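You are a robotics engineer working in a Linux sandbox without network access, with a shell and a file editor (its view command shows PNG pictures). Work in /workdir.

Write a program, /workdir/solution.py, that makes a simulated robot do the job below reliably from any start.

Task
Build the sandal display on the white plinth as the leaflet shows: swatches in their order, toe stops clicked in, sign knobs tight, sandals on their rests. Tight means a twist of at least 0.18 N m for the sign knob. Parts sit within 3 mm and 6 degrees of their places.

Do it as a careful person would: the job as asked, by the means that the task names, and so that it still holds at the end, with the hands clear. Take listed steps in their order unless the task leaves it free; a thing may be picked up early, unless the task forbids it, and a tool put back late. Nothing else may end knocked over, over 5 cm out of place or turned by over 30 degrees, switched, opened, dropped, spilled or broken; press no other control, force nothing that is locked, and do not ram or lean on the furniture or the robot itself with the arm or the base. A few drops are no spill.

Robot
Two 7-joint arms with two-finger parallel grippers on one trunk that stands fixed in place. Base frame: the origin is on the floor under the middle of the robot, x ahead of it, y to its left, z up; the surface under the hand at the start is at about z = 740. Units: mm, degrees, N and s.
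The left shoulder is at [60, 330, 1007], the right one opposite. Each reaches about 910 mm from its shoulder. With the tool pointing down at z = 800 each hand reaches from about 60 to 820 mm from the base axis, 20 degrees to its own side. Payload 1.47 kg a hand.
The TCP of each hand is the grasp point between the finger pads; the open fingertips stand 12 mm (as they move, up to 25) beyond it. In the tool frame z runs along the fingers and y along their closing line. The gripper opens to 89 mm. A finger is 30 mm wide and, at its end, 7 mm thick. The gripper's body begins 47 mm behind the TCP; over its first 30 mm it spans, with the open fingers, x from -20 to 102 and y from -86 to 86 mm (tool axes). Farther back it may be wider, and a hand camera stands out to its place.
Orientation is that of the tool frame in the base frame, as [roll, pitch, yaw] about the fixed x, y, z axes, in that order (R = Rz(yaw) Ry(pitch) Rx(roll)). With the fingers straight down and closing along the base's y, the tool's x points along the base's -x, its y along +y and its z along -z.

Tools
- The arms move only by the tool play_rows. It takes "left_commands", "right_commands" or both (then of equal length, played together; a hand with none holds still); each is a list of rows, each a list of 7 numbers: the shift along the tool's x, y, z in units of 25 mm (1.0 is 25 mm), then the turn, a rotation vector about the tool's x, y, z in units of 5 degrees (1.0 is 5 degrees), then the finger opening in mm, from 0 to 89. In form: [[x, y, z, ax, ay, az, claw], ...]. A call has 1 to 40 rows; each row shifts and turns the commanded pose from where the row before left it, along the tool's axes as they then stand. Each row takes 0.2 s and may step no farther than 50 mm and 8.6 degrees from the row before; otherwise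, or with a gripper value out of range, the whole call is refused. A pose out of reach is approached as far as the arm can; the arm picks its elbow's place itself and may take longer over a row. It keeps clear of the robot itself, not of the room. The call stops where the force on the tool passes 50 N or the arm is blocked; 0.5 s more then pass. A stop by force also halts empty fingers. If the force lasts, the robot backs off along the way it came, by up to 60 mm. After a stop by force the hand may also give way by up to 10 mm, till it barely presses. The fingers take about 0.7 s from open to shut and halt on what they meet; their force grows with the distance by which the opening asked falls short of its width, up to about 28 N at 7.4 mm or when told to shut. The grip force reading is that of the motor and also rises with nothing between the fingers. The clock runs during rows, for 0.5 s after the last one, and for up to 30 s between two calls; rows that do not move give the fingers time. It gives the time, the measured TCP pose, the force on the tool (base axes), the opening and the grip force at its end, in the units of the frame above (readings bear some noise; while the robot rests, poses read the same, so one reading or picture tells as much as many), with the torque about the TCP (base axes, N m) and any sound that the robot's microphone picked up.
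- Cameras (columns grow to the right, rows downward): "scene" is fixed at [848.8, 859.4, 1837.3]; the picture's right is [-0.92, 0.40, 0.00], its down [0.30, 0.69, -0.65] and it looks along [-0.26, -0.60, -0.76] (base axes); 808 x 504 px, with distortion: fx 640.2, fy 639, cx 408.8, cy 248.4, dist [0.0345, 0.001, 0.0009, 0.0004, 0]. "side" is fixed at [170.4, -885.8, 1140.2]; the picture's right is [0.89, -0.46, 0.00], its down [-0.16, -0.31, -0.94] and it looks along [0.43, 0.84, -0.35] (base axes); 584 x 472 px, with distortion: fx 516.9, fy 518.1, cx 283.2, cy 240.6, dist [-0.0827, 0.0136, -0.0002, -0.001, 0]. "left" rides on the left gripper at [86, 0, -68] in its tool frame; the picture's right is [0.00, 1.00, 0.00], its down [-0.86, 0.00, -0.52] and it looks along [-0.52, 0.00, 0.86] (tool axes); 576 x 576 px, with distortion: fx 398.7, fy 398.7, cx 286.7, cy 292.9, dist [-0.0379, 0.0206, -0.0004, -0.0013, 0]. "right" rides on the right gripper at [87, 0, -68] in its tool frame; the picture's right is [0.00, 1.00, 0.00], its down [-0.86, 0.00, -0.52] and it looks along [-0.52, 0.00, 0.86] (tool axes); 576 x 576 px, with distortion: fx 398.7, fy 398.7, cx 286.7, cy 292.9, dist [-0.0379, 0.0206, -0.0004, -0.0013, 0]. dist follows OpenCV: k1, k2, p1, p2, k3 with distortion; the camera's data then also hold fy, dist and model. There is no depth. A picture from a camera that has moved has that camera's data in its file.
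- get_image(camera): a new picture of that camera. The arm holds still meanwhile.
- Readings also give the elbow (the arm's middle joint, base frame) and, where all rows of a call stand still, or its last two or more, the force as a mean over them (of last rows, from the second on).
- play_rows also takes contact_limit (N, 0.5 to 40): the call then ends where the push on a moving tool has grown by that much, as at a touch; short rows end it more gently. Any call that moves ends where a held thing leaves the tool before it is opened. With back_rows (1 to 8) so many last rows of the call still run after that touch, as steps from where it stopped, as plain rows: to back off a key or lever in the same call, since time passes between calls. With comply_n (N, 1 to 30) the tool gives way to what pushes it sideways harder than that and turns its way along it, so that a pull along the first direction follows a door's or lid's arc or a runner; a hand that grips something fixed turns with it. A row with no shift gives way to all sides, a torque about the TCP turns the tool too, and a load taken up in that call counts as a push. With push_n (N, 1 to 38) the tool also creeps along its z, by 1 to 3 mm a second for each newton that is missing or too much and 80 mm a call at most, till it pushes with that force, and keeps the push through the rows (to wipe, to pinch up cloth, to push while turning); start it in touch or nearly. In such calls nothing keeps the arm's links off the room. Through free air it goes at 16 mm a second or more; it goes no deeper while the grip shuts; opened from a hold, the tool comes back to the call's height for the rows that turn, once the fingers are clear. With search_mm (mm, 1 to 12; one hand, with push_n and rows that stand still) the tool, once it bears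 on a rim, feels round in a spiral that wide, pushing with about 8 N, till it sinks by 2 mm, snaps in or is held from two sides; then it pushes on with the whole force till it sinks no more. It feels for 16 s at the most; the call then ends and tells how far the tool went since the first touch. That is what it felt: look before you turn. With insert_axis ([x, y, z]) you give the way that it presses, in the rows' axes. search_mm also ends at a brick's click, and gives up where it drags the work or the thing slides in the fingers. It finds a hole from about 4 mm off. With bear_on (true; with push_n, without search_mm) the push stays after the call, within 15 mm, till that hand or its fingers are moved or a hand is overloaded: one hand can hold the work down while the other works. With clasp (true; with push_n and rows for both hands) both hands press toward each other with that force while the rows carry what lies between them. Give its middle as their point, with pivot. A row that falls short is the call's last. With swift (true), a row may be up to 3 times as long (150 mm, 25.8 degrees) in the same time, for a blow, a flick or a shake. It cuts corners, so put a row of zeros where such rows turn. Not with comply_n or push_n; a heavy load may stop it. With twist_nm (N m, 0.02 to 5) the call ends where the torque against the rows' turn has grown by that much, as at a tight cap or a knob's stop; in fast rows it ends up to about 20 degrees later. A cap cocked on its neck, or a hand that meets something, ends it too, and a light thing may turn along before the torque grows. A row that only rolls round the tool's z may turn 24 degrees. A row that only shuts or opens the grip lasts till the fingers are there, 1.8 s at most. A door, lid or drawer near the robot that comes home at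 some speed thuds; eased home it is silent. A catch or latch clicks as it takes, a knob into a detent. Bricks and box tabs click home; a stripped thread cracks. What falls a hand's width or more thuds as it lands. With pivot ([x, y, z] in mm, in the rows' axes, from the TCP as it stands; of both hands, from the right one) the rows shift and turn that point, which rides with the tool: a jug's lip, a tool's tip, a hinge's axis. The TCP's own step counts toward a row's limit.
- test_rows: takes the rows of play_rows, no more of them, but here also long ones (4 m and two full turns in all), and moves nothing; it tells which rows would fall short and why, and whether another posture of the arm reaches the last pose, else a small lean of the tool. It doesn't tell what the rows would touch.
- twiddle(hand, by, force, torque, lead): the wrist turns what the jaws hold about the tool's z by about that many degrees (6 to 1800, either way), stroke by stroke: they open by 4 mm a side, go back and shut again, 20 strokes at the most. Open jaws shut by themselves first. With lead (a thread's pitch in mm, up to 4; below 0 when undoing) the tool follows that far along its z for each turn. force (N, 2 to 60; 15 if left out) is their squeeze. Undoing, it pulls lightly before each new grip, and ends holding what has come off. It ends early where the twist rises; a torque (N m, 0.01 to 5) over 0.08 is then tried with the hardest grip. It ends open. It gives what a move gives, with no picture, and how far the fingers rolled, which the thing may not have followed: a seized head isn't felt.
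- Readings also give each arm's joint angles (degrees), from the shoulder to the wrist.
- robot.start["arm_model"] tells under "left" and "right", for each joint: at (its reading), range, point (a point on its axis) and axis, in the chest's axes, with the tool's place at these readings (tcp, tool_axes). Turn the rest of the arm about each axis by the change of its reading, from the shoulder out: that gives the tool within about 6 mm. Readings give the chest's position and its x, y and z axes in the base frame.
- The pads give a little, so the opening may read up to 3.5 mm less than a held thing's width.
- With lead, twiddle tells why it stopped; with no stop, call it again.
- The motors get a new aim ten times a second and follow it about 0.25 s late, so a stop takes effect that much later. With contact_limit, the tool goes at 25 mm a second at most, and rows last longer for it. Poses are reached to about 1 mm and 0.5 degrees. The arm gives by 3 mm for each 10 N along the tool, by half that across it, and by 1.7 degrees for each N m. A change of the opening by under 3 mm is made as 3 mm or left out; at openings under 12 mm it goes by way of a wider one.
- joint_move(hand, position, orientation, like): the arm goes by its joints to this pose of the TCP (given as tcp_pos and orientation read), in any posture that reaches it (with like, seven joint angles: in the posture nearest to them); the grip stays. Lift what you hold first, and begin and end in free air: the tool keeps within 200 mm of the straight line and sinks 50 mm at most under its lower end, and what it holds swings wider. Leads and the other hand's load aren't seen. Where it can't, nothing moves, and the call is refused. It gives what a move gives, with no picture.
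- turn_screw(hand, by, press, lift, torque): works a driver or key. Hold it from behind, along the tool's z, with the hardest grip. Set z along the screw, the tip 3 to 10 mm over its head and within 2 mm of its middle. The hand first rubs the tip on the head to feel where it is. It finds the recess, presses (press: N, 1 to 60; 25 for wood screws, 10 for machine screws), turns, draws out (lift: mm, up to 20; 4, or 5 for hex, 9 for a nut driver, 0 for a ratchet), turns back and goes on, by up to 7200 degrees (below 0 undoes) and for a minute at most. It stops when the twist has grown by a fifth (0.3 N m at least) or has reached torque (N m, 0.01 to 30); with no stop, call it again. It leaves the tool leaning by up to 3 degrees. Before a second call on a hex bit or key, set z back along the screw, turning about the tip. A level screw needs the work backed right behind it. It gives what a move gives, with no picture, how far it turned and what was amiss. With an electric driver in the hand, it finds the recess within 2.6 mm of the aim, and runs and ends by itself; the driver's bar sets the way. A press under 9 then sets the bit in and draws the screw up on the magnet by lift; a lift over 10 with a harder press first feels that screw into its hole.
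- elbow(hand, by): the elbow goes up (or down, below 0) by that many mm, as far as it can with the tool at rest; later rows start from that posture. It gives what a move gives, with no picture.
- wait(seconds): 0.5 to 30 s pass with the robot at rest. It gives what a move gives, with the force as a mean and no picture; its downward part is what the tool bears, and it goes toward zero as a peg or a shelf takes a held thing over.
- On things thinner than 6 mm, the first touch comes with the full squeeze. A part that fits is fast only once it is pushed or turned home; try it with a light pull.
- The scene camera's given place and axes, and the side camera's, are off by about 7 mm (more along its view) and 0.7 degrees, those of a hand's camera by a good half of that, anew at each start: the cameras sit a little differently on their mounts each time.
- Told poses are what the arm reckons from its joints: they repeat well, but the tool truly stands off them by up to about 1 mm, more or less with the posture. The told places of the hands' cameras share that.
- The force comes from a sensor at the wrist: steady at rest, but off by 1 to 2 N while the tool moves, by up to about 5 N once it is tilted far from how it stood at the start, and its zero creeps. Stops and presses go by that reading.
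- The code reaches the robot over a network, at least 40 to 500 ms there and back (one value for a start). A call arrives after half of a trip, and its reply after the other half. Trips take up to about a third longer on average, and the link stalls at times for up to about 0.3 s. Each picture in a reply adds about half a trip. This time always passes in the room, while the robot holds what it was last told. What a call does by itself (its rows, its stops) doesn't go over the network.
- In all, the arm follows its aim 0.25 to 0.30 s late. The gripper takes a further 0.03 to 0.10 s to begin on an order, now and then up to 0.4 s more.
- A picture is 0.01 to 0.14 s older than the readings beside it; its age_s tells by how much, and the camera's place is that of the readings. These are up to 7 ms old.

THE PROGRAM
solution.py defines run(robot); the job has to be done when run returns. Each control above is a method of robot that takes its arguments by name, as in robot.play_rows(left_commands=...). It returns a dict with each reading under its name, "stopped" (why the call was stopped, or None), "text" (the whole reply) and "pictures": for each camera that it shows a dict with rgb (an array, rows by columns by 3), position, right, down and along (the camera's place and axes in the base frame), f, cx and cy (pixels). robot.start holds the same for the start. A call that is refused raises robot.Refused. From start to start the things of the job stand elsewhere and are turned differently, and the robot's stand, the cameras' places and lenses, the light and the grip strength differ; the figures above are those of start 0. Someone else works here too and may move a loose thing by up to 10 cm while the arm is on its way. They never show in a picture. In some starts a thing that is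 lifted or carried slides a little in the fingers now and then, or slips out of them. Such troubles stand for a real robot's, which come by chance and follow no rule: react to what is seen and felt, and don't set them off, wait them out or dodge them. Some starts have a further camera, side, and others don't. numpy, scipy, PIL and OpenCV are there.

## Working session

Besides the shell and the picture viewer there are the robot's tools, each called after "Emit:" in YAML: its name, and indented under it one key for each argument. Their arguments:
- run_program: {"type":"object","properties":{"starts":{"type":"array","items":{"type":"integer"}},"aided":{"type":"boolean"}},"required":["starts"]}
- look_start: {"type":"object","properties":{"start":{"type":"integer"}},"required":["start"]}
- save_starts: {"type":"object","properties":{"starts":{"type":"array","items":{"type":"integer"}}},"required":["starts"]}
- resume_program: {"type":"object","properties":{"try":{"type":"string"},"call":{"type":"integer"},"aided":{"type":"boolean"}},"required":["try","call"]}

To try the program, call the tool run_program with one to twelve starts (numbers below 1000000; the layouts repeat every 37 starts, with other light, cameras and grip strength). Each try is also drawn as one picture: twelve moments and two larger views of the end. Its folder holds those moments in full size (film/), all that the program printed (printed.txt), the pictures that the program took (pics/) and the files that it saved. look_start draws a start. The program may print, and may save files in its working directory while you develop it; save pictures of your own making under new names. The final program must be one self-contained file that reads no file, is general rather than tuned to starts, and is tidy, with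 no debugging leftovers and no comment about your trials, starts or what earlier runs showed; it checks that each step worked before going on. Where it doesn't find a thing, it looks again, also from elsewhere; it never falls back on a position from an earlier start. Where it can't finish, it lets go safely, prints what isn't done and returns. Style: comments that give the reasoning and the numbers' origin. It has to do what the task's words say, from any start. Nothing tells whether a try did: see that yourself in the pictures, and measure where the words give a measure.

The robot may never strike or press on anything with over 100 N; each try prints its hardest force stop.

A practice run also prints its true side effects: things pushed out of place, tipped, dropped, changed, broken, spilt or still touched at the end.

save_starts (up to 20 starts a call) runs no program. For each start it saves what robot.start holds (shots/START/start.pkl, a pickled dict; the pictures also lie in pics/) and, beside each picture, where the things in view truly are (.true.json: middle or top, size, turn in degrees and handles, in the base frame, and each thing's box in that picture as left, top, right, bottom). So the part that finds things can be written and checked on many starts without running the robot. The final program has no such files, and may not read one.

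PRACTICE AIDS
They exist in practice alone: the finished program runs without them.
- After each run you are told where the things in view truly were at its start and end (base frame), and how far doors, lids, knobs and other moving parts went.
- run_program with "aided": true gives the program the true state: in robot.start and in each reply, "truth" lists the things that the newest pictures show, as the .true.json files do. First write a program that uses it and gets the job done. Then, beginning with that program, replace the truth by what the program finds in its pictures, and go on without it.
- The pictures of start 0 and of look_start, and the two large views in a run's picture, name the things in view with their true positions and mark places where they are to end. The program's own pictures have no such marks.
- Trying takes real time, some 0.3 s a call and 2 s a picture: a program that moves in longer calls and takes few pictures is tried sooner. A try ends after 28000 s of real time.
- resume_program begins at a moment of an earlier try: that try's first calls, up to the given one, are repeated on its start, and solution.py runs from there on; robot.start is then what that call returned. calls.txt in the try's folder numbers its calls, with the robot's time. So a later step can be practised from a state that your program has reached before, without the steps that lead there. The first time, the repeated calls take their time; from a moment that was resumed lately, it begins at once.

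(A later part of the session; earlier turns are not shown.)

```bash
cd /workdir; sed -n 260,500p src/i_porter.py
```

```text
        def choices():
            if not (place.fine and part.tilt() > 10):
                yield place, np.inf if regripped or not part.stands else 28
            if part.stands:
                yield Stopover(self.resting_poses(part, np.eye(3), place.goals()[0])), np.inf
                yield place, np.inf
                yield Stopover(self.resting_poses(part, spin(Y * 90), place.goals()[0])), np.inf
            elif part.turns > 2:
                yield self.lying_stopover(part, place), np.inf
            if part.shape.size.max() > 100:
                yield self.meeting(part, place), np.inf

        for stop_at, limit in choices():
            errand = len(stop_at.poses) and self.plan(part, stop_at, limit)
            if errand:
                return errand
        raise Trouble(f'no grip brings the {part.name} to its place')

    def close_in(self, errand):
        """Go to a part, see that it is still there, and shut the fingers on it."""
        arm, part, grip = errand.arm, errand.part, errand.grip
        arm.follow(errand.way, errand.opening)
        planned, part.sure = part.pose, False
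        if not self.confirm(part, self.snap(arm), IN_A_HAND if self.other(arm).part else STANDING):
            raise Trouble(f'the {part.name} is not where it was')
        off, turn = part.miss(planned)
        if off > 6 or turn > 8:
            raise Trouble(f'the {part.name} has moved')
        tool = part.pose @ grip.tool
        arm.settle(shifted(tool, errand.back), 1.0)
        if not arm.straight_to(tool, mm=6, contact_limit=6)['stopped']:
            arm.settle(tool, 0.8)
        elif np.linalg.norm((arm.tool() - tool)[:3, 3]) > 2.5:
            self.withdraw(arm)
            raise Trouble(f'the fingers met something at the {part.name}')
        arm.grip(0)
        log('gripped', part.name, arm.width(), grip.width, truth_error(part))  #DEV
        # The pads centre the part and turn it square; along them it stays where it was.
        arm.part, arm.span = part, np.clip(arm.width() + 1, 12, grip.width + 3) if grip.rough else grip.width
        arm.held = pose((inverse(arm.tool()) @ tool)[:3, 3] * (1, 0, 1)) @ inverse(grip.tool)
        if not arm.holds():
            self.let_go(arm, errand.opening)
            raise Trouble(f'the fingers did not get the {part.name}')

    def pick(self, errand):
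        arm, part = errand.arm, errand.part
        self.close_in(errand)
        taken_from, part.pose = arm.tool() @ arm.held, None
        lift = self.lift_needed(arm, arm.tool(), arm.hand(), self.obstacles(arm)) or 60.0
        source = Place(taken_from[None], max(lift - 12, 0) if angle(taken_from[:3, 2], Z) < 8 else 0)
        arm.fallback, arm.seats = (source, 0), [taken_from] if source.depth else []
        if arm.shift(Z * lift, mm=12)['stopped'] or not arm.holds():
            raise Trouble(f'the {part.name} did not come along')

    def pass_on(self, errand, place):
        """Hold the part out to the other hand; returns that hand's errand."""
        giver, part = errand.arm, errand.part
        self.go(giver, errand.place.goals()[errand.choice] @ inverse(giver.held))
        self.check_hold(giver, self.snap(giver))
        part.pose = giver.tool() @ giver.held
        errand = self.plan(part, place)
        if not errand:
            raise Trouble(f'the other hand cannot take the {part.name} over')
        self.close_in(errand)
        errand.arm.fallback, errand.arm.seats = (place, errand.choice), []
        self.let_go(giver, giver.span + 10)
        with contextlib.suppress(Trouble):     # the other hand may get away even if this one has to stay
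            self.park(giver)
        part.pose = None
        return errand

    def check_hold(self, arm, view):
        """See whether the held part has slid down or swivelled between the pads, and if so, refit it.

        The hand camera sees it from one side only, so only a change that shows across the line of sight counts."""
        part, before, across = arm.part, view.tool @ arm.held, view.tool[:3, 1]
        if not arm.holds():
            raise Trouble(f'the {part.name} has slipped out')
        down = unit(across * across[2] - Z)
        axes = np.c_[np.cross(across, down), across, down]
        firm_share = fit(part.shape, before, [view], (), (0.3, 0.3, 0.3, 0.3, 0.4, 0.3), (6, 4, 3, 2, 2), axes)[1]
        free, share, length = fit(part.shape, before, [view], (), (0.3, 0.3, 4, 0.3, 3, 0.3), (24, 16, 10, 5, 3, 2, 2), axes)
        sunk = (apply(free, part.shape.middle) - apply(before, part.shape.middle)) @ down
        log('in hand', part.name, round(firm_share, 2), round(share, 2), round(length), 'sunk', round(sunk, 1), round(across @ spin_of(free[:3, :3] @ before[:3, :3].T), 1), truth_error(part, before), truth_error(part, free))  #DEV
        show(part, free, view, self, 'hand %.2f' % share)  #DEV
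        DEV['views'][-1]['held'] = (part.name, arm.held) if 'DEV' in globals() else 0  #DEV
        if length > 60 and share > max(0.5, firm_share + 0.17):
            points = part.shape.points[visible_edges(part.shape, free, view, ())[0]]
            old, new = apply(before, points), apply(free, points)
            shown = np.sqrt((np.cross(new - old, unit(old - view.eye)) ** 2).sum(1).mean())
            if shown > max(1.5 if sunk > 0 else 3, abs(sunk) / 2.3):
                log('  SLID', shown)  #DEV
                arm.held = inverse(view.tool) @ free

    def put(self, arm, place, choice):
        """Carry the held part to a place, set it in and let go."""
        part = arm.part
        arm.seats = arm.seats[:1] + ([place.goals()[0]] if place.depth else [])

        def aim():
            goal = place.goals()[choice]
            return goal @ inverse(arm.held), way_in(goal, place.depth)

        tool, axis = aim()
        self.go(arm, shifted(tool, axis * (place.depth + HOVER)))
        for _ in range(3):
            view = self.snap(arm)
            self.check_hold(arm, view)
            if place.base:
                view.others = np.vstack([view.others, moved(part.shape.boxes, view.tool @ arm.held)])
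                self.confirm(place.base, view, place.base.play)
            tool, axis = aim()
            # A part may have slid in the fingers unseen, so it counts as in once it is well down.
            # The look after letting go decides, and a closer one if there is any doubt.
            short = self.lower(arm, tool, axis, place)
            if short < (min(0.55 * place.depth, 7) if place.depth else 9):
                goal = place.goals()[choice]
                if place.nudge is not None:
                    arm.shift(goal[:3, :3] @ place.nudge)
                self.let_go(arm, arm.span + 10)
                part.pose = goal @ place.settles
                part.sure = short < 1.6 and part.tilt() < 30 and self.confirm(part, self.snap(arm), more=0.14)
                return
            arm.straight_to(shifted(tool, axis * (place.depth + HOVER)), mm=12)
        raise Trouble(f'the {part.name} does not go into its place')

    def lower(self, arm, tool, axis, place):
        """Bring the tool down along the axis to a pose, feeling for the mouth of the seat.

        Returns how far the part stays short of its seat."""
        def short():
            return (arm.tool() - tool)[:3, 3] @ axis

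        def descend(to, mm, limit=TOUCH):
            arm.shift(axis * (to - short()), mm, contact_limit=limit)
            if not arm.holds():
                raise Trouble(f'the {arm.part.name} has slipped out')

        def enters():
            descend(0 if place.yields else depth - 6, 1.5)
            log('  touch', round(short(), 1), 'of', depth, (arm.tool() - tool)[:3, 3], arm.read('contact_force'))  #DEV
            return short() < depth - 3 and not (place.yields and self.toe_height(arm, place.base) < level - 1.3)

        depth, mouth = place.depth, shifted(tool, axis * (place.depth + 4))
        arm.straight_to(mouth, mm=8, contact_limit=6)
        arm.settle(mouth)
        level = self.toe_height(arm, place.base) if place.yields else None
        entered = enters() or not depth
        if place.wobbly:
            # Taps in rings, 1.3 mm apart: about the play of the pins in their holes.
            taps = list(np.vstack([ring(1.3 * k, 0, count=5 * k) for k in (1, 2, 3)]) @ spin(swing(Z, axis)).T)
            while taps and not entered:
                arm.shift(axis * (depth + 2.5 - short()))
                arm.settle(shifted(tool, axis * (depth + 2.5) + taps.pop(0)))
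                entered = enters()
            if not entered:
                return depth
        elif not entered:
            # A chamfer leads the part in if the hand gives way; the spiral might drag the loose board.
            arm.press(-axis, 8, comply_n=2)
            log('  give', round(short(), 1), (arm.tool() - tool)[:3, 3])  #DEV
            if short() > depth - 3:
                arm.press(-axis, 9, search_mm=4)
                log('  search', round(short(), 1), (arm.tool() - tool)[:3, 3])  #DEV
        if depth > 6 and 1.5 < short() < depth - 3:
            descend(-3, 4 if depth > 12 else 1.5, 5)
            if short() > min(0.55 * depth, 7):
                arm.press(-axis, 11, search_mm=1.5)
        log('  seated', round(short(), 1), (arm.tool() - tool)[:3, 3], arm.read('contact_force'))  #DEV
        return short()

    def toe_height(self, arm, base):
        """A rest's toe gives way to 2 N, so only a picture tells that a pin has missed its hole."""
        view = self.snap(arm)
        view.others = np.vstack([view.others, moved(arm.part.shape.boxes, view.tool @ arm.held)])
        T, share, _ = fit(base.shape, base.pose, [view], self.things([base]), (0.2, 0.5, 1, 0.5, 3, 1), (16, 10, 5, 3, 2, 2))
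        log('  toe', round(share, 2), apply(T, TOE_HOLE) - apply(base.pose, TOE_HOLE))  #DEV
        show(base, T, view, self, 'toe %.2f' % share)  #DEV
        if share < base.proof:
            raise Trouble(f'the {base.name} is not where it was')
        return apply(T, TOE_HOLE)[2]

    def let_go(self, arm, opening):
        arm.part.pose, arm.part = arm.tool() @ arm.held, None
        arm.grip(max(opening, 14))             # under 12 mm the fingers go by way of a wider opening
        self.withdraw(arm)

    @staticmethod
    def withdraw(arm):
        tool = arm.tool()
        arm.straight_to(shifted(tool, stand_off(arm, tool[None], arm.hand(), ())[0][0]), mm=20)

    def recover(self):
        """After trouble: put back what is still held, and note where anything else was lost."""
        for arm in self.arms:
            if arm.part and arm.holds():
                try:
                    self.use(arm)
                    arm.part.pose = None
                    arm.shift(Z * (self.lift_needed(arm, arm.tool(), arm.hand(), self.obstacles(arm)) or 30), mm=12)
                    self.put(arm, *arm.fallback)
                except Trouble:
                    log('could not put back')  #DEV
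            if arm.part:
                part, at = arm.part, apply(arm.tool() @ arm.held, arm.part.shape.middle)
                if arm.holds():
                    arm.shift(Z * -300, mm=5, contact_limit=TOUCH)
                self.let_go(arm, arm.span + 16)
                part.lose(at, arm.seats)

    def bring(self, part, place):
        """Find a part, carry it to its place and see it there; after any trouble, look and try again."""
        regripped, failures = False, 0
        for _ in range(12):
            try:
                if not part.sure:
                    self.locate(part)
                if place.has(part):
                    return
                errand = self.next_errand(part, place, regripped)
                self.pick(errand)
                if errand.place.in_air:
                    errand = self.pass_on(errand, place)
                self.put(errand.arm, errand.place, errand.choice)
                regripped = part.tilt() < 10
            except Trouble as trouble:
                log('TROUBLE', trouble)  #DEV
                self.recover()
                failures += 3 if isinstance(trouble, Lost) else 1
                if failures > 5:
                    raise
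                if failures % 2 == 0:
                    place.go_along(self.check_plinth())
        raise Trouble(f'the {part.name} does not stay in its place')
```

```bash
cd /workdir; cat src/c_vision.py
```

```text
# ----------------------------------------------------------------------------------------------
# Seeing. A part is placed by pulling its model's edges onto the edges in one or more pictures.
# ----------------------------------------------------------------------------------------------


class Seat:
    """What is learnt about one hand: its arm's offset, its camera's true seat and colour cast."""

    def __init__(self):
        self.offset, self.mount, self.white = np.zeros(3), np.eye(4), np.ones(3, np.float32)


class View:
    """One picture of a hand camera, with the camera's pose and the part that the fingers hide."""

    def __init__(self, picture, told_tool, opening, seat):
        axes = np.array([picture[key] for key in ('right', 'down', 'along')], float).T
        self.told = pose(picture['position'], Rotation.from_matrix(axes).as_matrix())
        self.told_tool, self.opening, self.seat = told_tool, opening, seat
        self.focal = np.array([picture['f'], picture.get('fy', picture['f'])])
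        self.centre = np.array([picture['cx'], picture['cy']])
        self.dist = np.array(picture.get('dist', np.zeros(5)), float)
        self.rgb = cv2.GaussianBlur(np.ascontiguousarray(picture['rgb']), (0, 0), 0.7)
        self.others = np.zeros((0, 5, 3))      # the other arm, where it may be in the way
        self.update()

    def update(self):
        self.tool = shifted(self.told_tool, self.seat.offset)
        self.camera = shifted(self.told, self.seat.offset) @ self.seat.mount
        self.eye = self.camera[:3, 3]
        self.maps, self.news = {}, None
        self.open = np.ones(self.rgb.shape[:2], np.uint8)
        palm = box((-24, 24), (-53, 53), (-56, -46))
        for points in corners(moved(grown(np.vstack([finger_boxes(self.opening), palm]), 1.0), self.tool)):
            if self.local(points)[:, 2].min() > 15:
                cv2.fillConvexPoly(self.open, cv2.convexHull(self.project(points).round().astype(np.int32)), 0)

    def local(self, points):
        return (points - self.eye) @ self.camera[:3, :3]

    def project(self, points):
        q = self.local(np.asarray(points, float))
        xy = np.clip(q[..., :2] / np.maximum(q[..., 2:], 1.0), -3, 3)
        x, y = xy[..., 0], xy[..., 1]
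        k1, k2, p1, p2, k3 = self.dist
        r = np.minimum(x * x + y * y, 1.5)         # the lens model holds only inside the picture
        scale = 1 + r * (k1 + r * (k2 + r * k3))
        return self.centre + self.focal * np.stack([x * scale + 2 * p1 * x * y + p2 * (r + 2 * x * x),
                                                    y * scale + 2 * p2 * x * y + p1 * (r + 2 * y * y)], -1)

    def rays(self, pixels):
        lens = np.array([[self.focal[0], 0, self.centre[0]], [0, self.focal[1], self.centre[1]], [0, 0, 1]])
        flat = cv2.undistortPoints(np.asarray(pixels, float).reshape(-1, 1, 2), lens, self.dist)[:, 0]
        return unit(np.c_[flat, np.ones(len(flat))] @ self.camera[:3, :3].T)

    def sample(self, image, pixels):
        return cv2.remap(image, pixels.astype(np.float32), None, cv2.INTER_LINEAR, borderMode=cv2.BORDER_REPLICATE)

    def shows(self, points, obstacles=()):
        """Which points lie in the picture, hidden neither by the fingers nor by the boxes."""
        pixels = self.project(points)
        ok = (self.local(points)[:, 2] > 30) & ((pixels > 4) & (pixels < np.array(self.open.shape[::-1]) - 5)).all(1)
        ok[ok] = self.open[pixels[ok, 1].astype(int), pixels[ok, 0].astype(int)] > 0
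        for boxes in (obstacles, self.others):
            if len(boxes) and ok.any():
                ok[ok] = ray_lengths(self.eye, points[ok] - self.eye, boxes) > 1
        return ok

    def discount(self, things, boxes, table, leaflet):
        """From now on, edges count little off the table, on the leaflet, and where known things
        (pairs of shape and pose) or the boxes account for them."""
        rays = self.rays(np.stack(np.meshgrid(*(np.arange(2, size, 4) for size in self.open.shape[::-1])), -1))
        on_table = ray_lengths(self.eye, rays, table) < ray_lengths(self.eye, rays, leaflet)
        on_table = on_table.reshape(len(self.open[2::4]), -1).astype(np.float32)
        self.news = 0.25 + 0.75 * cv2.resize(cv2.erode(on_table, np.ones((3, 3))), self.open.shape[::-1])
        ends = corners(boxes)[:, [(a, a | bit) for a in range(8) for bit in (1, 2, 4) if not a & bit]].reshape(-1, 2, 3)
        points = np.vstack([np.linspace(a, b, int(np.linalg.norm(b - a) / 2) + 2) for a, b in ends])
        pixels = [self.project(points[self.shows(points, grown(boxes, -1.5))])]
        pixels += [visible_edges(shape, T, self, ())[2] for shape, T in things]
        for u, v in np.vstack(pixels).round().astype(int):
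            cv2.circle(self.news, (u, v), 3, 0.25, -1)

    def picture(self):
        if 'picture' not in self.maps:
            self.maps['picture'] = self.rgb.astype(np.float32)
        return self.maps['picture']

    def colour(self, name):
        """For each pixel, from 0 to 1, how well it goes with one of the kit's colours."""
        if name not in self.maps:
            if len(self.maps) > 3:
                self.maps.clear()              # they take 1.3 MB each and are quickly made anew
            self.maps[name] = colour_map(self.picture() / self.seat.white, name)
        return self.maps[name]


def ramp(value, zero, one):
    return np.clip((value - zero) / (one - zero), 0, 1).astype(np.float32)


def colour_map(rgb, name):
    """The kit's colours lie well apart in u = log(r/g) and w = log(g/b), whatever the exposure.

    The board is at (0.13, 0.26), the racks at (0.23, 0.32), table and plinth at (0, 0)."""
    r, g, b = np.moveaxis(np.log(rgb + 6), 2, 0)
    u, w = r - g, g - b
    if name in ('black', 'white'):
        small = cv2.medianBlur(cv2.resize(g, None, fx=0.125, fy=0.125, interpolation=cv2.INTER_AREA), 3)
        bright = cv2.resize(cv2.blur(cv2.dilate(small, np.ones((17, 17))), (9, 9)), g.shape[::-1])
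        if name == 'white':
            return ramp(np.abs(u + w), 0.3, 0.14) * ramp(np.abs(u), 0.16, 0.08) * ramp(g - bright, -1.2, -0.8)
        tint = 0.22 * ramp(g - bright, -1.0, -2.0)           # dark faces take on the board's colour
        return (ramp(g - bright, -0.3, -0.65) * ramp(np.abs(u + w) - 1.5 * tint, 0.3, 0.16)
                * ramp(np.abs(u) - tint, 0.2, 0.1))
    return {'blue': lambda: ramp(w, -0.13, -0.26) * ramp(u, 0.0, -0.12),
            'teal': lambda: ramp(u, -0.12, -0.28) * ramp(np.abs(w), 0.32, 0.2),
            'green': lambda: ramp(u, 0.0, -0.12) * ramp(w, 0.18, 0.3),
            'red': lambda: ramp(u - w, 0.18, 0.36),
            'yellow': lambda: ramp(w - 2.2 * u, -0.05, 0.2) * ramp(w, 0.42, 0.65) * ramp(u, -0.02, 0.06),
            'brass': lambda: ramp(w - 1.7 * u, 0.05, 0.3) * ramp(w, 0.42, 0.7) * ramp(u, -0.02, 0.06),
            'tan': lambda: ramp(u, 0.27, 0.37) * ramp(w - u, -0.02, 0.1) * ramp(w - 2 * u, 0.15, 0.0),
            'brown': lambda: ramp(u - 0.5 * w, 0.09, 0.15) * ramp(w - u, 0.18, 0.06) * ramp(u - w, 0.36, 0.22),
            }[name]()


def visible_edges(shape, T, view, obstacles):
    """The model's edge points that a view shows, with their pixels and outward normals."""
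    eye = apply(inverse(T), view.eye)
    sight = eye - shape.points
    front_a, front_b = ((face * sight).sum(1) > 0 for face in (shape.face_a, shape.face_b))
    outline = front_a ^ front_b
    # A crease is told from the outline only where neither of its faces is seen at a graze.
    square_on = np.minimum((shape.face_a * unit(sight)).sum(1), (shape.face_b * unit(sight)).sum(1)) > 0.15
    index = np.nonzero(outline | (square_on & shape.sharp))[0]
    for k, piece in enumerate(shape.pieces):
        if piece.planes is not None and len(shape.pieces) > 1:
            depth = shape.points[index] @ piece.planes[:, :3].T + piece.planes[:, 3] + 0.2
            rate = sight[index] @ piece.planes[:, :3].T + 1e-9
            enter = np.where(rate < 0, -depth / rate, 0).max(1)
            leave = np.where(rate > 0, -depth / rate, 1).min(1)
            index = index[(enter >= leave) | (shape.piece[index] == k)]
    index = index[view.shows(apply(T, shape.points[index]), obstacles)]
    points, steps = apply(T, shape.points[index]), shape.steps[index] @ T[:3, :3].T
    pixels = view.project(points)
    along = view.project(points + steps / 2) - view.project(points - steps / 2)
    normals = unit(along[:, ::-1] * (1, -1))
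    outward = np.where(shape.mark[index, None], np.cross(shape.steps, shape.face_a)[index],
                       (shape.face_a + shape.face_b)[index])
    flip = ((view.project(points + unit(outward) @ T[:3, :3].T) - pixels) * normals).sum(1) < 0
    normals[flip] *= -1
    return index, points, pixels, normals, np.linalg.norm(along, axis=1), (outline | shape.mark)[index]


class Match:
    """For each visible edge point of a model, the likeliest edge in the picture within reach."""

    def __init__(self, shape, T, view, obstacles, reach):
        index, self.points, self.pixels, self.normals, length, outline = visible_edges(shape, T, view, obstacles)
        self.index, self.length = index, length * np.where(outline, 1.0, 0.4)
        if not len(index):
            self.offset = self.strength = np.zeros(0)
            self.slope = np.zeros((0, 3))
            return
        span = int(np.ceil(reach)) + 1
        steps = np.arange(-span - 4, span + 5)
        line = self.pixels[:, None] + steps[:, None] * self.normals[:, None]
        beside = self.normals[:, None, ::-1] * (1.3, -1.3)
        rgb = sum(view.sample(view.picture(), line + k * beside) for k in (-1, 0, 1)) / 3

        def at(values, by):
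            return values[:, 4 + by:values.shape[1] - 4 + by]

        step = at(rgb, 1) - at(rgb, -1)
        rise = np.linalg.norm(step, axis=2)
        # Contrast relative to the brightness there; the 25 keeps grain in the dark from counting.
        contrast = rise / (np.linalg.norm(at(rgb, 2) + at(rgb, -2), axis=2) / 2 + 25)
        score = contrast ** 2 / (contrast ** 2 + 0.07 ** 2)
        score[shape.hole[index]] *= step[shape.hole[index]].sum(2) > 0         # holes are darker inside
        for k, piece in enumerate(shape.pieces):
            mine = shape.piece[index] == k
            if piece.colour and mine.any():
                member = view.sample(view.colour(piece.colour), line[mine])
                inside, outside = ((at(member, 2 * s) + at(member, 4 * s)) / 2 for s in (-1, 1))
                score[mine] *= (0.1 + 0.9 * inside) * np.where(outline[mine, None], 1 - 0.7 * outside,
                                                               0.1 + 0.9 * outside)
        if view.news is not None:
            score *= at(view.sample(view.news, line), 0)
        before, here, after = rise[:, :-2], rise[:, 1:-1], rise[:, 2:]
        score = score[:, 1:-1] * (here >= before) * (here > after)
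        place = steps[5:-5] + 0.5 * (before - after) / np.minimum(before + after - 2 * here, -1e-6)
        best = np.arange(len(index)), (score * np.exp(-(steps[5:-5] / (reach + 1)) ** 2)).argmax(1)
        self.strength = score[best]
        self.offset = np.where(self.strength > 0, place[best], 0)
        # How many pixels the edge moves along its normal for each mm that the point moves.
        q, scaled = view.local(self.points), self.normals * view.focal
        slope = np.c_[scaled, -(scaled * q[:, :2]).sum(1) / q[:, 2]] / q[:, 2:]
        self.slope = slope @ view.camera[:3, :3].T

    def weights(self):
        """Neighbouring points err alike, so a view counts as 30 independent ones at most."""
        return self.strength * self.length / max(self.length.sum() / 30, 6.0)

    def by_motion(self, about):
        """Pixels per mm of shift and per degree of turn about a point, in the base frame."""
        return np.c_[self.slope, np.radians(np.cross(self.points - about, self.slope))]

    def support(self, only=slice(None), width=1.2):
        """The length, in pixels, of the model's edges that the picture bears out."""
        return (self.length * self.strength * np.exp(-0.5 * (self.offset / width) ** 2))[only].sum()


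def robust_step(J, offsets, weights, prior, drift, scale):
    """Least squares that disregard stray matches, with a prior that pulls drift back to zero."""
    step = np.zeros(J.shape[1])
    for width in (2 * scale, scale, scale):
        w = weights / (1 + ((offsets - J @ step) / width) ** 2) ** 2
        step = np.linalg.solve(J.T @ (J * w[:, None]) + np.diag(prior), J.T @ (w * offsets) - prior * drift)
    return step


# How far a first guess may be off: mm along and degrees about x, y and z.
ON_SURFACE = np.array([20, 20, 0.02, 0.02, 0.02, 20])
ANY_POSE = np.array([20, 20, 10, 20, 20, 20])
STANDING = np.array([1.2, 1.2, 0.4, 1, 1, 2])              # of a part that has been seen before
IN_A_HAND = np.array([1.5, 1.5, 1.5, 2, 2, 2])


def fit(shape, T, views, obstacles, doubt=ANY_POSE, reaches=(12, 8, 5, 3, 2, 2), axes=np.eye(3)):
    """The pose near T that suits the views, the share of its edges found, and their length."""
    drift, frame = np.zeros(6), np.kron(np.eye(2), axes)
    obstacles = [between(view.eye, apply(T, shape.middle), shape.size.max(), obstacles) for view in views]
    for reach in reaches:
        about = apply(T, shape.middle)
        matches = [Match(shape, T, view, boxes, reach) for view, boxes in zip(views, obstacles)]
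        step = robust_step(np.vstack([m.by_motion(about) for m in matches]) @ frame,
                           np.hstack([m.offset for m in matches]), np.hstack([m.weights() for m in matches]),
                           1.0 / np.square(doubt), drift, 0.6 + reach / 3)
        drift += step
        step = frame @ step
        T = shifted(turned(T, spin(step[3:]), about), step[:3])
    matches = [Match(shape, T, view, boxes, 2) for view, boxes in zip(views, obstacles)]
    length = sum(m.length.sum() for m in matches)
    return T, sum(m.support() for m in matches) / (length + 20), length


def between(eye, point, size, boxes):
    """Those of the boxes that may hide something of this size at the point."""
    if not len(boxes):
        return boxes
    z = unit(point - eye)
    x = unit(np.cross(z, X if abs(z[0]) < 0.9 else Y))
    half = size / 2 + 20
    beam = box((-half, half), (-half, half), (0, np.linalg.norm(point - eye) + half),
               pose(eye, np.c_[x, np.cross(z, x), z]))
    return grown(boxes[box_gaps(np.repeat(beam, len(boxes), 0), boxes) < 0], -0.8)


def find_plinth(plinth, views, height):
    """Coarse pose of the plinth: a pale rectangle with a rim of warm-coloured board round it.

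    Floor and table can pass for that, so the wells and sockets must be seen in it as well."""
    guesses, cell = [], 3.0
    u, v = np.meshgrid(np.arange(100, 1000, cell), np.arange(-500, 500, cell), indexing='ij')
    for yaw in range(-12, 13, 3):
        frame = pose((0, 0, height), spin(Z * yaw))
        points = apply(frame, np.c_[u.ravel(), v.ravel(), np.zeros(u.size)])
        total, seen = np.zeros(u.shape), np.zeros(u.shape)
        for view in views:
            rgb = view.sample(view.picture(), view.project(points).reshape(*u.shape, 2)) + 6
            shown = view.shows(points).reshape(u.shape)
            total += np.log(rgb[..., 0] / rgb[..., 2]) * shown
            seen += shown

        def band(x, y, at=(0, 0)):
            size = (int(y / cell) | 1, int(x / cell) | 1)
            sums = [np.roll(cv2.blur(a, size), [-round(s / cell) for s in at], (0, 1)) for a in (total, seen)]
            return np.where(sums[1] > 0.3, sums[0] / (sums[1] + 1e-6), np.nan)

        inside = band(300, 280)
        rims = [band(9, 280, (s * 163, 0)) for s in (1, -1)] + [band(300, 9, (0, s * 153)) for s in (1, -1)]
        contrast = np.nan_to_num(np.array(rims) - inside)
        score = (contrast.mean(0) + contrast.min(0)) / 2
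        for _ in range(3):
            i, j = np.unravel_index(score.argmax(), score.shape)
            guesses.append((score[i, j], frame @ pose((u[i, j], v[i, j], 0))))
            score[np.hypot(u - u[i, j], v - v[i, j]) < 60] = 0
    tried = []
    for _, guess in sorted(guesses, key=lambda entry: -entry[0]):
        if len(tried) < 5 and all(np.linalg.norm((guess - T)[:3, 3]) > 40 for T in tried):
            tried.append(guess)
            for view in views:
                T = fit(plinth, guess, [view], (), (20, 20, 10, 1, 1, 5), (20, 12, 8, 5, 3, 2))[0]
                match = Match(plinth, T, view, (), 2)
                holes = plinth.hole[match.index]
                if match.support(only=holes) > max(150, 0.35 * match.length[holes].sum()):
                    return pose((*T[:2, 3], height), spin(Z * yaw_of(T)))
    return None


def calibrate(plinth, kit, views, obstacles, height_known):
    """Fit the plinth's pose and the seats of the cameras that took the views, all together.

    Returns the pose and, for each view, the share of the plinth's edges that was found."""
    seats = list({id(view.seat): view.seat for view in views}.values())
    # The plinth lies level. As stated, a camera's seat is off by some 4 mm and 0.4 degrees and
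    # an arm by about 1 mm. Turning hands tell all of these apart, except for the height.
    free = 0.01 if height_known else 1.0
    doubt = np.array([30, 30, 10 * free, 0.05, 0.05, 5] + [6, 6, 6, 0.6, 0.6, 0.6, 1, 1, free] * len(seats))
    drift = np.zeros(len(doubt))
    for reach in (5, 3, 2, 2) if height_known else (22, 16, 12, 8, 5, 3, 2):
        matches = [Match(plinth, kit, view, grown(moved(obstacles, kit), -0.8), reach) for view in views]
        rows = []
        for view, match in zip(views, matches):
            J, at = np.zeros((len(match.offset), len(doubt))), 6 + 9 * seats.index(view.seat)
            J[:, :6] = match.by_motion(kit[:3, 3])
            J[:, at:at + 6] = -match.by_motion(view.eye) @ np.kron(np.eye(2), view.camera[:3, :3])
            J[:, at + 6:at + 9] = -match.slope
            rows.append(J)
        step = robust_step(np.vstack(rows), np.hstack([m.offset for m in matches]),
                           np.hstack([m.weights() for m in matches]), 1.0 / doubt ** 2, drift, 0.8 + reach / 3)
        drift += step
        kit = pose(kit[:3, 3] + step[:3], spin(step[3:6]) @ kit[:3, :3])
        for seat, change in zip(seats, step[6:].reshape(-1, 9)):
            seat.mount = seat.mount @ pose(change[:3], spin(change[3:6]))
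            seat.offset = seat.offset + change[6:]
        for view in views:
            view.update()
    return kit, [m.support() / (m.length.sum() + 20) for m in matches]


def white_of(views, kit):
    """A camera's colour cast, from the plinth's white top."""
    grid = np.mgrid[-100:101:10, -90:91:10, 0:1].reshape(3, -1).T
    points = apply(kit, grid)
    rgb = np.vstack([view.sample(view.picture(), view.project(points)[None])[0, view.shows(points)] for view in views])
    rgb = rgb[rgb.max(1) <= max(245, np.percentile(rgb.max(1), 20))]          # clipped pixels have no cast
    return np.median(rgb / rgb[:, 1:2], axis=0).astype(np.float32)
```

```bash
cd /workdir; cat src/e_arm.py; cat dev/full.py
```

```text
# ----------------------------------------------------------------------------------------------
# Moving. Ways are planned round the known things and put to test_rows before they are played.
# ----------------------------------------------------------------------------------------------

ROW_MM, ROW_DEGREES = 48.0, 8.3        # just under the 50 mm and 8.6 degrees that a row may take
WIDE_OPEN = 89.0
AT_EASE = np.array([-46.0, -25, 0, 117, 0, 86, 0])     # either arm's joints, with the hand out to its own side


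class Trouble(Exception):
    """A step did not go as planned; the caller may look again and retry."""


class Lost(Trouble):
    """A part was not found anywhere on the table."""


class Stance:
    """A tool pose as position, tilt and a heading that is not wrapped, so that it tells the way round."""

    def __init__(self, p, heading, tilt):
        self.p, self.heading, self.tilt = np.asarray(p, float), heading, tilt

    @staticmethod
    def near(T, heading):
        own, tilt = heading_and_tilt(T)
        return Stance(T[:3, 3], heading + wrap(own - heading), tilt)

    def at(self, p):
        return Stance(p, self.heading, self.tilt)

    def vector(self):
        """A degree counts as 3 mm: what it moves the hand's body, which lies some 170 mm behind the TCP."""
        return np.r_[self.p, 3 * self.heading, 3 * self.tilt[:2]]

    @staticmethod
    def of(vector):
        return Stance(vector[:3], vector[3] / 3, np.r_[vector[4:] / 3, 0])

    def turn_to(self, other):
        """The most that the tool turns on the way; the two motions add up the more, the more it is tilted."""
        about, over = abs(other.heading - self.heading), np.linalg.norm(other.tilt - self.tilt)
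        lean = np.radians(min(90, max(np.linalg.norm(self.tilt), np.linalg.norm(other.tilt))))
        return np.sqrt(about ** 2 + over ** 2 + 2 * about * over * np.sin(lean))

    def seconds_to(self, other):
        return 0.2 * max(np.linalg.norm(other.p - self.p) / ROW_MM, self.turn_to(other) / ROW_DEGREES)

    def poses_to(self, other, mm, degrees):
        """The poses on the straight way there, at most so far apart, without this one."""
        count = int(np.ceil(max(np.linalg.norm(other.p - self.p) / mm, self.turn_to(other) / degrees, 1)))
        t = np.arange(1, count + 1)[:, None] / count
        headings = self.heading + t[:, 0] * (other.heading - self.heading)
        return pose(self.p + t * (other.p - self.p), spin(self.tilt + t * (other.tilt - self.tilt)) @ tool_axes(headings))


def rows_through(start, poses, opening):
    steps = inverse(np.concatenate([[start], poses[:-1]])) @ poses
    return np.c_[steps[:, :3, 3] / 25, spin_of(steps[:, :3, :3]) / 5, np.full(len(steps), opening)].tolist()


class Link:
    """The calls to the robot, and its latest readings."""

    def __init__(self, robot):
        self.robot, self.reading, self.snaps = robot, dict(robot.start), 0

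    def call(self, name, **arguments):
        try:
            reply = getattr(self.robot, name)(**arguments)
        except self.robot.Refused as refusal:
            raise Trouble(f'{name} was refused: {refusal}') from None
        self.reading.update(reply)
        self.snaps += 'heard: snap' in reply['text']
        trace(name, arguments, reply)  #DEV
        return reply


class Arm:
    def __init__(self, link, name, surroundings):
        self.link, self.name, self.side = link, name, 1 if name == 'left' else -1
        self.surroundings, start = surroundings, link.robot.start
        model = start['arm_model'][name]
        self.chain = Chain(model, pose(start['chest position'], np.transpose(start['chest axes'])))
        self.shoulder = self.chain.points[0]
        self.roll_sign = -np.sign(np.dot(model['axis'][6], model['tool_axes'][2]))
        self.seat = Seat()
        self.opening = WIDE_OPEN
        self.part, self.held = None, None      # what it holds, and that part's pose in the tool frame
        self.span = 0.0                        # how wide that part is
        self.seats, self.fallback = [], None   # where it may slide to if it slips, and where it goes after trouble

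    def read(self, what):
        return np.array(self.link.reading[f'{self.name}_{what}'], float)

    def told(self):
        return pose(self.read('tcp_pos'), Rotation.from_euler('xyz', self.read('orientation'), degrees=True).as_matrix())

    def tool(self):
        return shifted(self.told(), self.seat.offset)

    def width(self):
        return float(self.read('gripper_width'))

    def holds(self):
        """The opening reads up to 3.5 mm less than the width of a held thing."""
        return max(self.span - 4.0, 0.6) < self.width() < self.span + 2.0

    def bearing(self, p):
        return np.degrees(np.arctan2(p[..., 1] - self.shoulder[1], p[..., 0] - self.shoulder[0]))

    def stance(self):
        """The last joint tells which way round the hand has come to its heading."""
        T = self.tool()
        return Stance.near(T, self.bearing(T[:3, 3]) + self.roll_sign * self.read('joint angles')[6])

    def stances(self, T):
        """The ways round to a pose: one, or two where the last joint comes near its ends."""
        roll, bearing = Posture(self.shoulder, T[None]).roll[0], self.bearing(T[:3, 3])
        rolls = [roll] + ([roll - 360 * np.sign(roll)] if abs(roll) > 165 else [])
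        return [Stance.near(T, bearing + r) for r in rolls]

    def body(self, tool, hand, elbow=None):
        """The whole arm at a pose, with room to spare, for the other arm to keep clear of."""
        posture = Posture(self.shoulder, tool[None])
        elbow = posture.elbow if elbow is None else elbow[None]
        return np.vstack([moved(hand, tool), limb_boxes(self.shoulder[None], elbow, (70, 70)),
                          limb_boxes(elbow, posture.wrist, (78, 70))])

    def own_boxes(self):
        return self.body(self.tool(), hand_boxes(self.width()), self.read('elbow'))

    def hand(self):
        """The boxes of the hand as it is, with what it holds."""
        load = [moved(self.part.shape.boxes, self.held)] if self.part else []
        return np.vstack([hand_boxes(self.width())] + load)

    def room(self, poses, hand, obstacles):
        """Clearance and strain of the arm with these hand boxes at each of the poses."""
        posture = Posture(self.shoulder, poses)
        boxes = np.concatenate([moved(hand, poses), posture.boxes()[:, None]], axis=1)
        return clearance(boxes, obstacles), posture.strain()

    def route(self, start, goal, leaving, arriving, obstacles):
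        """The lowest free way: out of the one place, across, and into the other. None if there is none.

        leaving and arriving are the hand's boxes; the fingers may move after the way's first leg.
        Low ways keep a drop harmless. Across, 12 mm of room allow for corners that the arm cuts."""
        def free(a, b, need=12.0, hand=arriving):
            gaps, strain = self.room(a.poses_to(b, 15, 5), hand, obstacles)
            return gaps.min() >= need and np.isfinite(strain).all()

        def exits(end, height, hand):
            rise = height - end.p[2]
            if rise < 1:
                return [end]
            here = end.poses_to(end, 1, 1)
            need = min(4.0, self.room(here, hand, obstacles)[0][0] - 0.5)
            inward = unit((self.shoulder - end.p) * (1, 1, 0))
            ways = [Z, here[0, :3, 2] / min(here[0, 2, 2], -0.4), Z + 0.6 * inward, Z + 1.5 * inward]
            tops = (end.at(end.p + rise * way) for way in ways)
            return [top for top in tops if free(end, top, need, hand)][:2]

        if self.room(start.poses_to(start, 1, 1), arriving, obstacles)[0][0] > 4 and free(start, goal):
            return [start, start, goal]
        base = max(start.p[2], goal.p[2])
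        for height in base + np.array([0, 20, 45, 75, 110, 150, 200, 260, 320]):
            entries = exits(goal, height, arriving)
            for a in exits(start, height, leaving) if entries else ():
                if self.room(a.poses_to(a, 1, 1), arriving, obstacles)[0][0] < 4:
                    continue
                for b in entries:
                    if free(a, b):
                        return [start, a, b, goal]
                    middle = (a.p + b.p) / 2
                    middle[:2] = self.shoulder[:2] + 420 * unit((middle - self.shoulder)[:2])
                    via = Stance(middle, (a.heading + b.heading) / 2, (a.tilt + b.tilt) / 2)
                    if free(a, via) and free(via, b):
                        return [start, a, via, b, goal]
        return None

    def detour(self, start, goal, leaving, arriving, obstacles, tries):
        """A way where the plain ones are blocked: two random trees grow from its ends till they meet."""
        ends = np.array([start.vector(), goal.vector()])
        tight, strain = np.stack([self.room(end.poses_to(end, 1, 1), hand, obstacles)
                                  for end, hand in ((start, leaving), (goal, arriving))], axis=1)
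        if np.isinf(strain[1]):
            return None

        def advance(a, b):
            """The last free point on the straight way from a to b. The room asked for grows away from the ends."""
            poses = Stance.of(a).poses_to(Stance.of(b), 10, 3.5)
            points = np.linspace(a, b, len(poses) + 1)
            need = np.minimum(9, tight - 0.7 + 0.1 * np.linalg.norm(points[1:] - ends[:, None], axis=2)).min(0)
            gaps, strain = self.room(poses, leaving if (a == ends[0]).all() else arriving, obstacles)
            return points[np.cumprod((gaps >= need) & np.isfinite(strain)).sum()]

        def grow(tree, toward):
            """A tree is a list of ways from its root; this adds one and returns it."""
            way = tree[np.linalg.norm([way[-1] - toward for way in tree], axis=1).argmin()]
            point = advance(way[-1], toward)
            if (point != way[-1]).any() and (way is not trees[0][0] or fingers_fit(point)):
                tree.append(way + [point])
                return tree[-1]
            return way

        def fingers_fit(point):
            return self.room(Stance.of(point).poses_to(Stance.of(point), 1, 1), arriving, obstacles)[0][0] > 4

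        trees, dice = [[[end]] for end in ends], np.random.default_rng(tries)
        for k in range(tries):
            own, other = trees[k % 2], trees[1 - k % 2]
            near = own[dice.integers(len(own))][-1] if dice.random() < 0.7 else dice.dirichlet((1, 1)) @ ends
            first = grow(own, near + dice.normal((0, 0, 30, 0, 0, 0), (70, 70, 50, 60, 35, 35)) * dice.uniform(0.4, 1.6))
            second = grow(other, first[-1])
            if (first[-1] == second[-1]).all():
                points = (first + second[-2::-1])[::1 if k % 2 == 0 else -1]
                way = points[:2]
                while way[-1] is not points[-1]:               # leave out every corner that can be cut
                    at = next(i for i, point in enumerate(points) if point is way[-1])
                    way.append(next((point for point in points[:at + 1:-1] if (advance(way[-1], point) == point).all()),
                                    points[at + 1]))
                return [Stance.of(point) for point in way]
        return None

    def reaches(self, way):
        """Whether the arm can follow these stances, the first of which is its present one."""
        for mm, degrees in ((150, 25), (300, 50)):
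            poses = np.concatenate([a.poses_to(b, mm, degrees) for a, b in zip(way, way[1:]) if a is not b])
            if len(poses) <= 40:
                break
        try:
            reply = self.link.robot.test_rows(**{f'{self.name}_commands': rows_through(self.tool(), poses, self.opening)})
        except self.link.robot.Refused:
            return False
        return 'fall short' not in reply['text']

    def play(self, rows, **options):
        for at in range(0, len(rows), 40):
            reply = self.link.call('play_rows', **{f'{self.name}_commands': rows[at:at + 40]}, **options)
            if reply['stopped']:
                break
        return reply

    def play_clear(self, rows, **options):
        """Ways are planned for a raised elbow. Where it would have sunk so far that the forearm comes
        near something, stop and raise it; the forearm's box has some 8 mm to spare."""
        for room in (3, -8, -8, -8):
            gaps = clearance(self.chain.forearms(self.read('joint angles'), rows)[:, None], self.surroundings())
            tight = np.nonzero(gaps[1:] < min(room, gaps[0] - 1))[0]
            if not len(tight):
                return self.play(rows, **options)
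            log('  forearm', self.name, gaps.round().astype(int).tolist())  #DEV
            free, rows = rows[:max(tight[0] - 1, 0)], rows[max(tight[0] - 1, 0):]
            if free and self.play(free + [[0.0] * 6 + free[-1][6:]] * 2, **options)['stopped']:
                return self.link.reading
            self.raise_elbow(0)
        raise Trouble(f'the {self.name} forearm would meet something')

    def still(self, count=1):
        return [[0.0] * 6 + [float(self.opening)]] * count

    def follow(self, way, opening=None):
        """Play a way. Still rows at each corner let the arm, which lags by 0.3 s, catch up.

        The arm swings its elbow round as the hand turns, so long turns pause to raise it again."""
        rows, last, turn = [], self.tool(), 0.0
        for leg, (a, b) in enumerate(zip(way, way[1:])):
            if leg == 1 and opening not in (None, self.opening):
                self.opening = opening
                rows += self.still()
            if a.seconds_to(b) < 1e-4:
                continue
            poses = a.poses_to(b, ROW_MM, ROW_DEGREES)
            for piece in np.array_split(poses, max(1, int(np.ceil(a.turn_to(b) / 130)))):
                rows += rows_through(last, piece, self.opening) + self.still(2)
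                last, turn = piece[-1], turn + a.turn_to(b) * len(piece) / len(poses)
                if turn > 50:
                    self.play_to(rows, last)
                    self.raise_elbow()
                    rows, turn = [], 0.0
        if rows:
            self.play_to(rows, last)

    def play_to(self, rows, T):
        stopped = self.play_clear(rows)['stopped']
        if stopped or np.linalg.norm((self.tool() - T)[:3, 3]) > 15:
            raise Trouble(f"the {self.name} arm did not get there: {stopped or 'it fell short'}")

    def twisted(self):
        """Rows turn the joints as little as they can, so in time the wrist or the shoulder may come to
        stand flipped. It then soon meets its end, and only a move by the joints turns it back."""
        return np.abs(self.read('joint angles')[[0, 2, 4]]).max() > 125

    def untwist(self, obstacles):
        """Turn all joints evenly to an easy posture, if that way is free; short legs keep the arm to it."""
        angles = np.linspace(self.read('joint angles'), AT_EASE, 21)
        points, axes, tools = map(np.array, zip(*map(self.chain.at, angles)))
        forearms = forearm_boxes(points[:, 3], points[:, 5], axes[:, 5])[:, None]
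        gaps = clearance(np.concatenate([moved(self.hand(), tools), forearms], axis=1), obstacles, 40)
        log('untwist', self.name, angles[0].round(), gaps.min().round())  #DEV
        if self.part or gaps.min() < 35:
            return
        for joints, tool in zip(angles[4::4], tools[4::4]):
            turn = Rotation.from_matrix(tool[:3, :3]).as_euler('xyz', degrees=True)
            with contextlib.suppress(Trouble):         # a leg is refused where the arm would meet the trunk
                self.link.call('joint_move', hand=self.name, position=tool[:3, 3].tolist(), orientation=turn.tolist(),
                               like=joints.tolist())
                continue
            return

    def raise_elbow(self, slack=20):
        sunk = Posture(self.shoulder, self.tool()[None]).elbow[0, 2] - self.read('elbow')[2]
        if sunk > slack:
            self.link.call('elbow', hand=self.name, by=float(max(sunk, 5)))

    def straight_to(self, T, mm=ROW_MM, **options):
        """A short straight move from the measured pose."""
        here = self.stance()
        poses = here.poses_to(Stance.near(T, here.heading), mm, ROW_DEGREES * min(1.0, mm / 15))
        return self.play_clear(rows_through(self.tool(), poses, self.opening) + self.still(), **options)

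    def settle(self, T, within=0.4):
        """Take out what a move has missed; each landing scatters by some tenths of a millimetre."""
        for _ in range(3):
            miss = inverse(self.tool()) @ T
            if np.linalg.norm(miss[:3, 3]) < within and np.linalg.norm(spin_of(miss[:3, :3])) < within:
                return
            self.straight_to(T)

    def shift_rows(self, by, mm):
        count = max(1, int(np.ceil(np.linalg.norm(by) / mm)))
        return [[*(self.tool()[:3, :3].T @ by / count / 25).tolist(), 0.0, 0.0, 0.0, float(self.opening)]] * count

    def shift(self, by, mm=ROW_MM, **options):
        """Shift the commanded pose, in base axes."""
        return self.play(self.shift_rows(np.asarray(by, float), mm), **options)

    def press(self, direction, newtons, **options):
        return self.play(self.still(4), push_n=newtons, insert_axis=(self.tool()[:3, :3].T @ direction).tolist(), **options)

    def grip(self, opening):
        self.opening = float(np.clip(opening, 0, WIDE_OPEN))
        return self.play(self.still(2))

    def view(self):
        reply = self.link.call('get_image', camera=self.name)
        return View(reply['pictures'][self.name], self.told(), self.width(), self.seat)



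# ---- development harness ----
import pickle, io, time, base64, traceback, zlib
np.set_printoptions(suppress=True, precision=1, linewidth=250, legacy='1.25')
DEV = dict(calls=0, t=0, views=[], shows=[], truth={}, states={}, builder=None, moves=[])
LOGF = open('log.txt', 'w')
def log(*a):
    print('%4d %4.0f' % (DEV['calls'], DEV['t']), *[round(float(x), 2) if isinstance(x, (float, np.floating)) else x for x in a], file=LOGF, flush=True)
class Counting:
    def __init__(self, robot): self.r, self.start, self.Refused = robot, robot.start, robot.Refused
    def __getattr__(self, name):
        def call(**k):
            DEV['calls'] += 1
            reply = getattr(self.r, name)(**k)
            DEV['t'] = reply.get('t', DEV['t'])
            if name == 'test_rows' and 'fall short' in reply['text']: log('    test_rows:', reply['text'][:150].replace('\n', ' ').replace('hand would fall short',''))
            return reply
        return call
def trace(name, arguments, reply):
    extra = [x for x in reply['text'].split('\n') if x and not x.startswith(('t:', 'left_', 'right_', 'chest', 'stops so far', 'stopped', 'hardest')) and 'joints allow' not in x]
    stopped = reply.get('stopped')
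    if stopped and 'changed by as much' in stopped: stopped = None
    if name != 'get_image' and (stopped or extra): log('    >', name, (stopped or '')[:200], [x[:160] for x in extra])
    if name in ('play_rows', 'elbow', 'joint_move'): DEV['moves'].append((DEV['calls'], name, arguments, {k: v for k, v in reply.items() if k.endswith(('angles', 'elbow', 'tcp_pos', 'orientation', 'stopped'))}))
    if reply.get('truth') is not None and name == 'get_image': DEV['truth'] = reply['truth']
def keep(view, arm, bench):
    DEV['views'].append(dict(call=DEV['calls'], hand=arm.name, told=view.told, told_tool=view.told_tool, opening=view.opening, focal=view.focal, centre=view.centre, dist=view.dist, others=view.others, truth=DEV['truth']))
def show(part, T, view, bench, text):
    m = Match(part.shape, T, view, (), 2); size = 260
    uv = view.project(apply(T, part.shape.vertices)); uv = np.clip(uv, -50, 626); c = (uv.min(0) + uv.max(0)) / 2; r = min(np.ptp(uv, axis=0).max() / 2 + 35, 320); s = size / (2 * r)
    M = np.array([[s, 0, size / 2 - s * c[0]], [0, s, size / 2 - s * c[1]]])
    im = cv2.warpAffine(((view.rgb / 255.) ** 0.7 * 255).astype(np.uint8), M, (size, size), flags=cv2.INTER_CUBIC)
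    for p, st, o in zip(m.pixels, m.strength, m.offset):
        q = M[:, :2] @ p + M[:, 2]; good = st * np.exp(-.5 * (o / 1.2) ** 2) > 0.35
        cv2.circle(im, (int(q[0] * 8), int(q[1] * 8)), 7, (0, 255, 0) if good else (255, 0, 255), -1, cv2.LINE_AA, 3)
    for k, t in enumerate(('%d %s' % (DEV['calls'], part.name), text)): cv2.putText(im, t, (3, 13 + 14 * k), 0, 0.45, (255, 255, 0), 1)
    DEV['shows'].append((DEV['calls'], part.name, text, cv2.imencode('.jpg', im[..., ::-1])[1].tobytes()))
def truth_error(part, T=None):
    T = part.pose if T is None else T
    if T is None or not DEV['truth']: return ''
    key = part.name.split()[-1]; c = corners(part.shape.boxes).reshape(-1, 3); p = apply(T, (c.min(0) + c.max(0)) / 2)
    near = [t for t in DEV['truth'] if key in t['name']]
    if not near: return ''
    t = min(near, key=lambda t: np.linalg.norm(p - t['centre']))
    return '{err %s tilt %.0f/%.0f yaw %.0f/%.0f}' % (p - t['centre'], angle(T[:3, 2], Z), t['tilt'], yaw_of(T), t['yaw'])
def state_of(b):
    return dict(kit=b.kit, leaflet=b.leaflet, unseen=b.unseen, order=b.order, seats=[dict(a.seat.__dict__) for a in b.arms], openings=[a.opening for a in b.arms],
                parts={p.name: {k: v for k, v in p.__dict__.items() if k in ('pose', 'sure', 'lost_at', 'play', 'seats')} for p in b.parts}, call=DEV['calls'])
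RESUME = None
LAST = None
def run(robot):
    t0 = time.process_time(); first = 0; state = None
    if RESUME:
        first, state, start = pickle.loads(zlib.decompress(base64.b64decode(RESUME))); DEV['calls'] = state['call']
        for k, v in start.items(): robot.start.setdefault(k, v)
    DEV['start'] = {k: v for k, v in robot.start.items() if k not in ('pictures', 'truth', 'text')}
    b = DEV['builder'] = Builder(Counting(robot)); steps = b.steps(); result = 'DONE'
    if state:
        b.kit, b.leaflet, b.unseen, b.order = state['kit'], state['leaflet'], state['unseen'], state['order']
        for a, s, o in zip(b.arms, state['seats'], state['openings']): a.seat.__dict__.update(s); a.opening = o
        for p in b.parts: p.__dict__.update(state['parts'][p.name])
    try:
        for k, (words, work) in list(enumerate(steps))[first:LAST]:
            DEV['states'][k] = pickle.loads(pickle.dumps(state_of(b))); log('=====', k, words)
            work()
        DEV['states'][k + 1] = state_of(b)
        if LAST is None: b.clear_hands()
    except Exception as e:
        result = 'FAILED at %d %s: %r' % (k, words, e); log(traceback.format_exc())
    DEV['final'] = state_of(b); DEV.pop('builder')
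    pickle.dump(DEV, open('data.pkl', 'wb'))
    print(result, 'cpu %.0f t %.0f calls %d' % (time.process_time() - t0, DEV['t'], DEV['calls']))
# practice drops: DROPS maps a part's name to the number of carried rows after which the fingers open
DROPS = {}
_play = Arm.play
def dropping_play(arm, rows, **options):
    name = arm.part.name if arm.part else None
    if name in DROPS and not options and np.abs(np.array(rows)[:, :6]).sum() > 0:
        if DROPS[name] < len(rows):
            k = DROPS.pop(name); wide = min(arm.span + 22, 89)
            rows = rows[:k] + [[*r[:6], wide] for r in rows[k:k + 2]] + [[0] * 6 + [wide]] * 2 + [[0] * 7] * 3
            reply = _play(arm, rows); log('DROPPED', name, apply(inverse(DEV['builder'].kit), apply(arm.tool() @ arm.held, arm.part.shape.middle)))
            return dict(reply, stopped='the held thing left the tool')
        DROPS[name] -= len(rows)
    return _play(arm, rows, **options)
Arm.play = dropping_play
```

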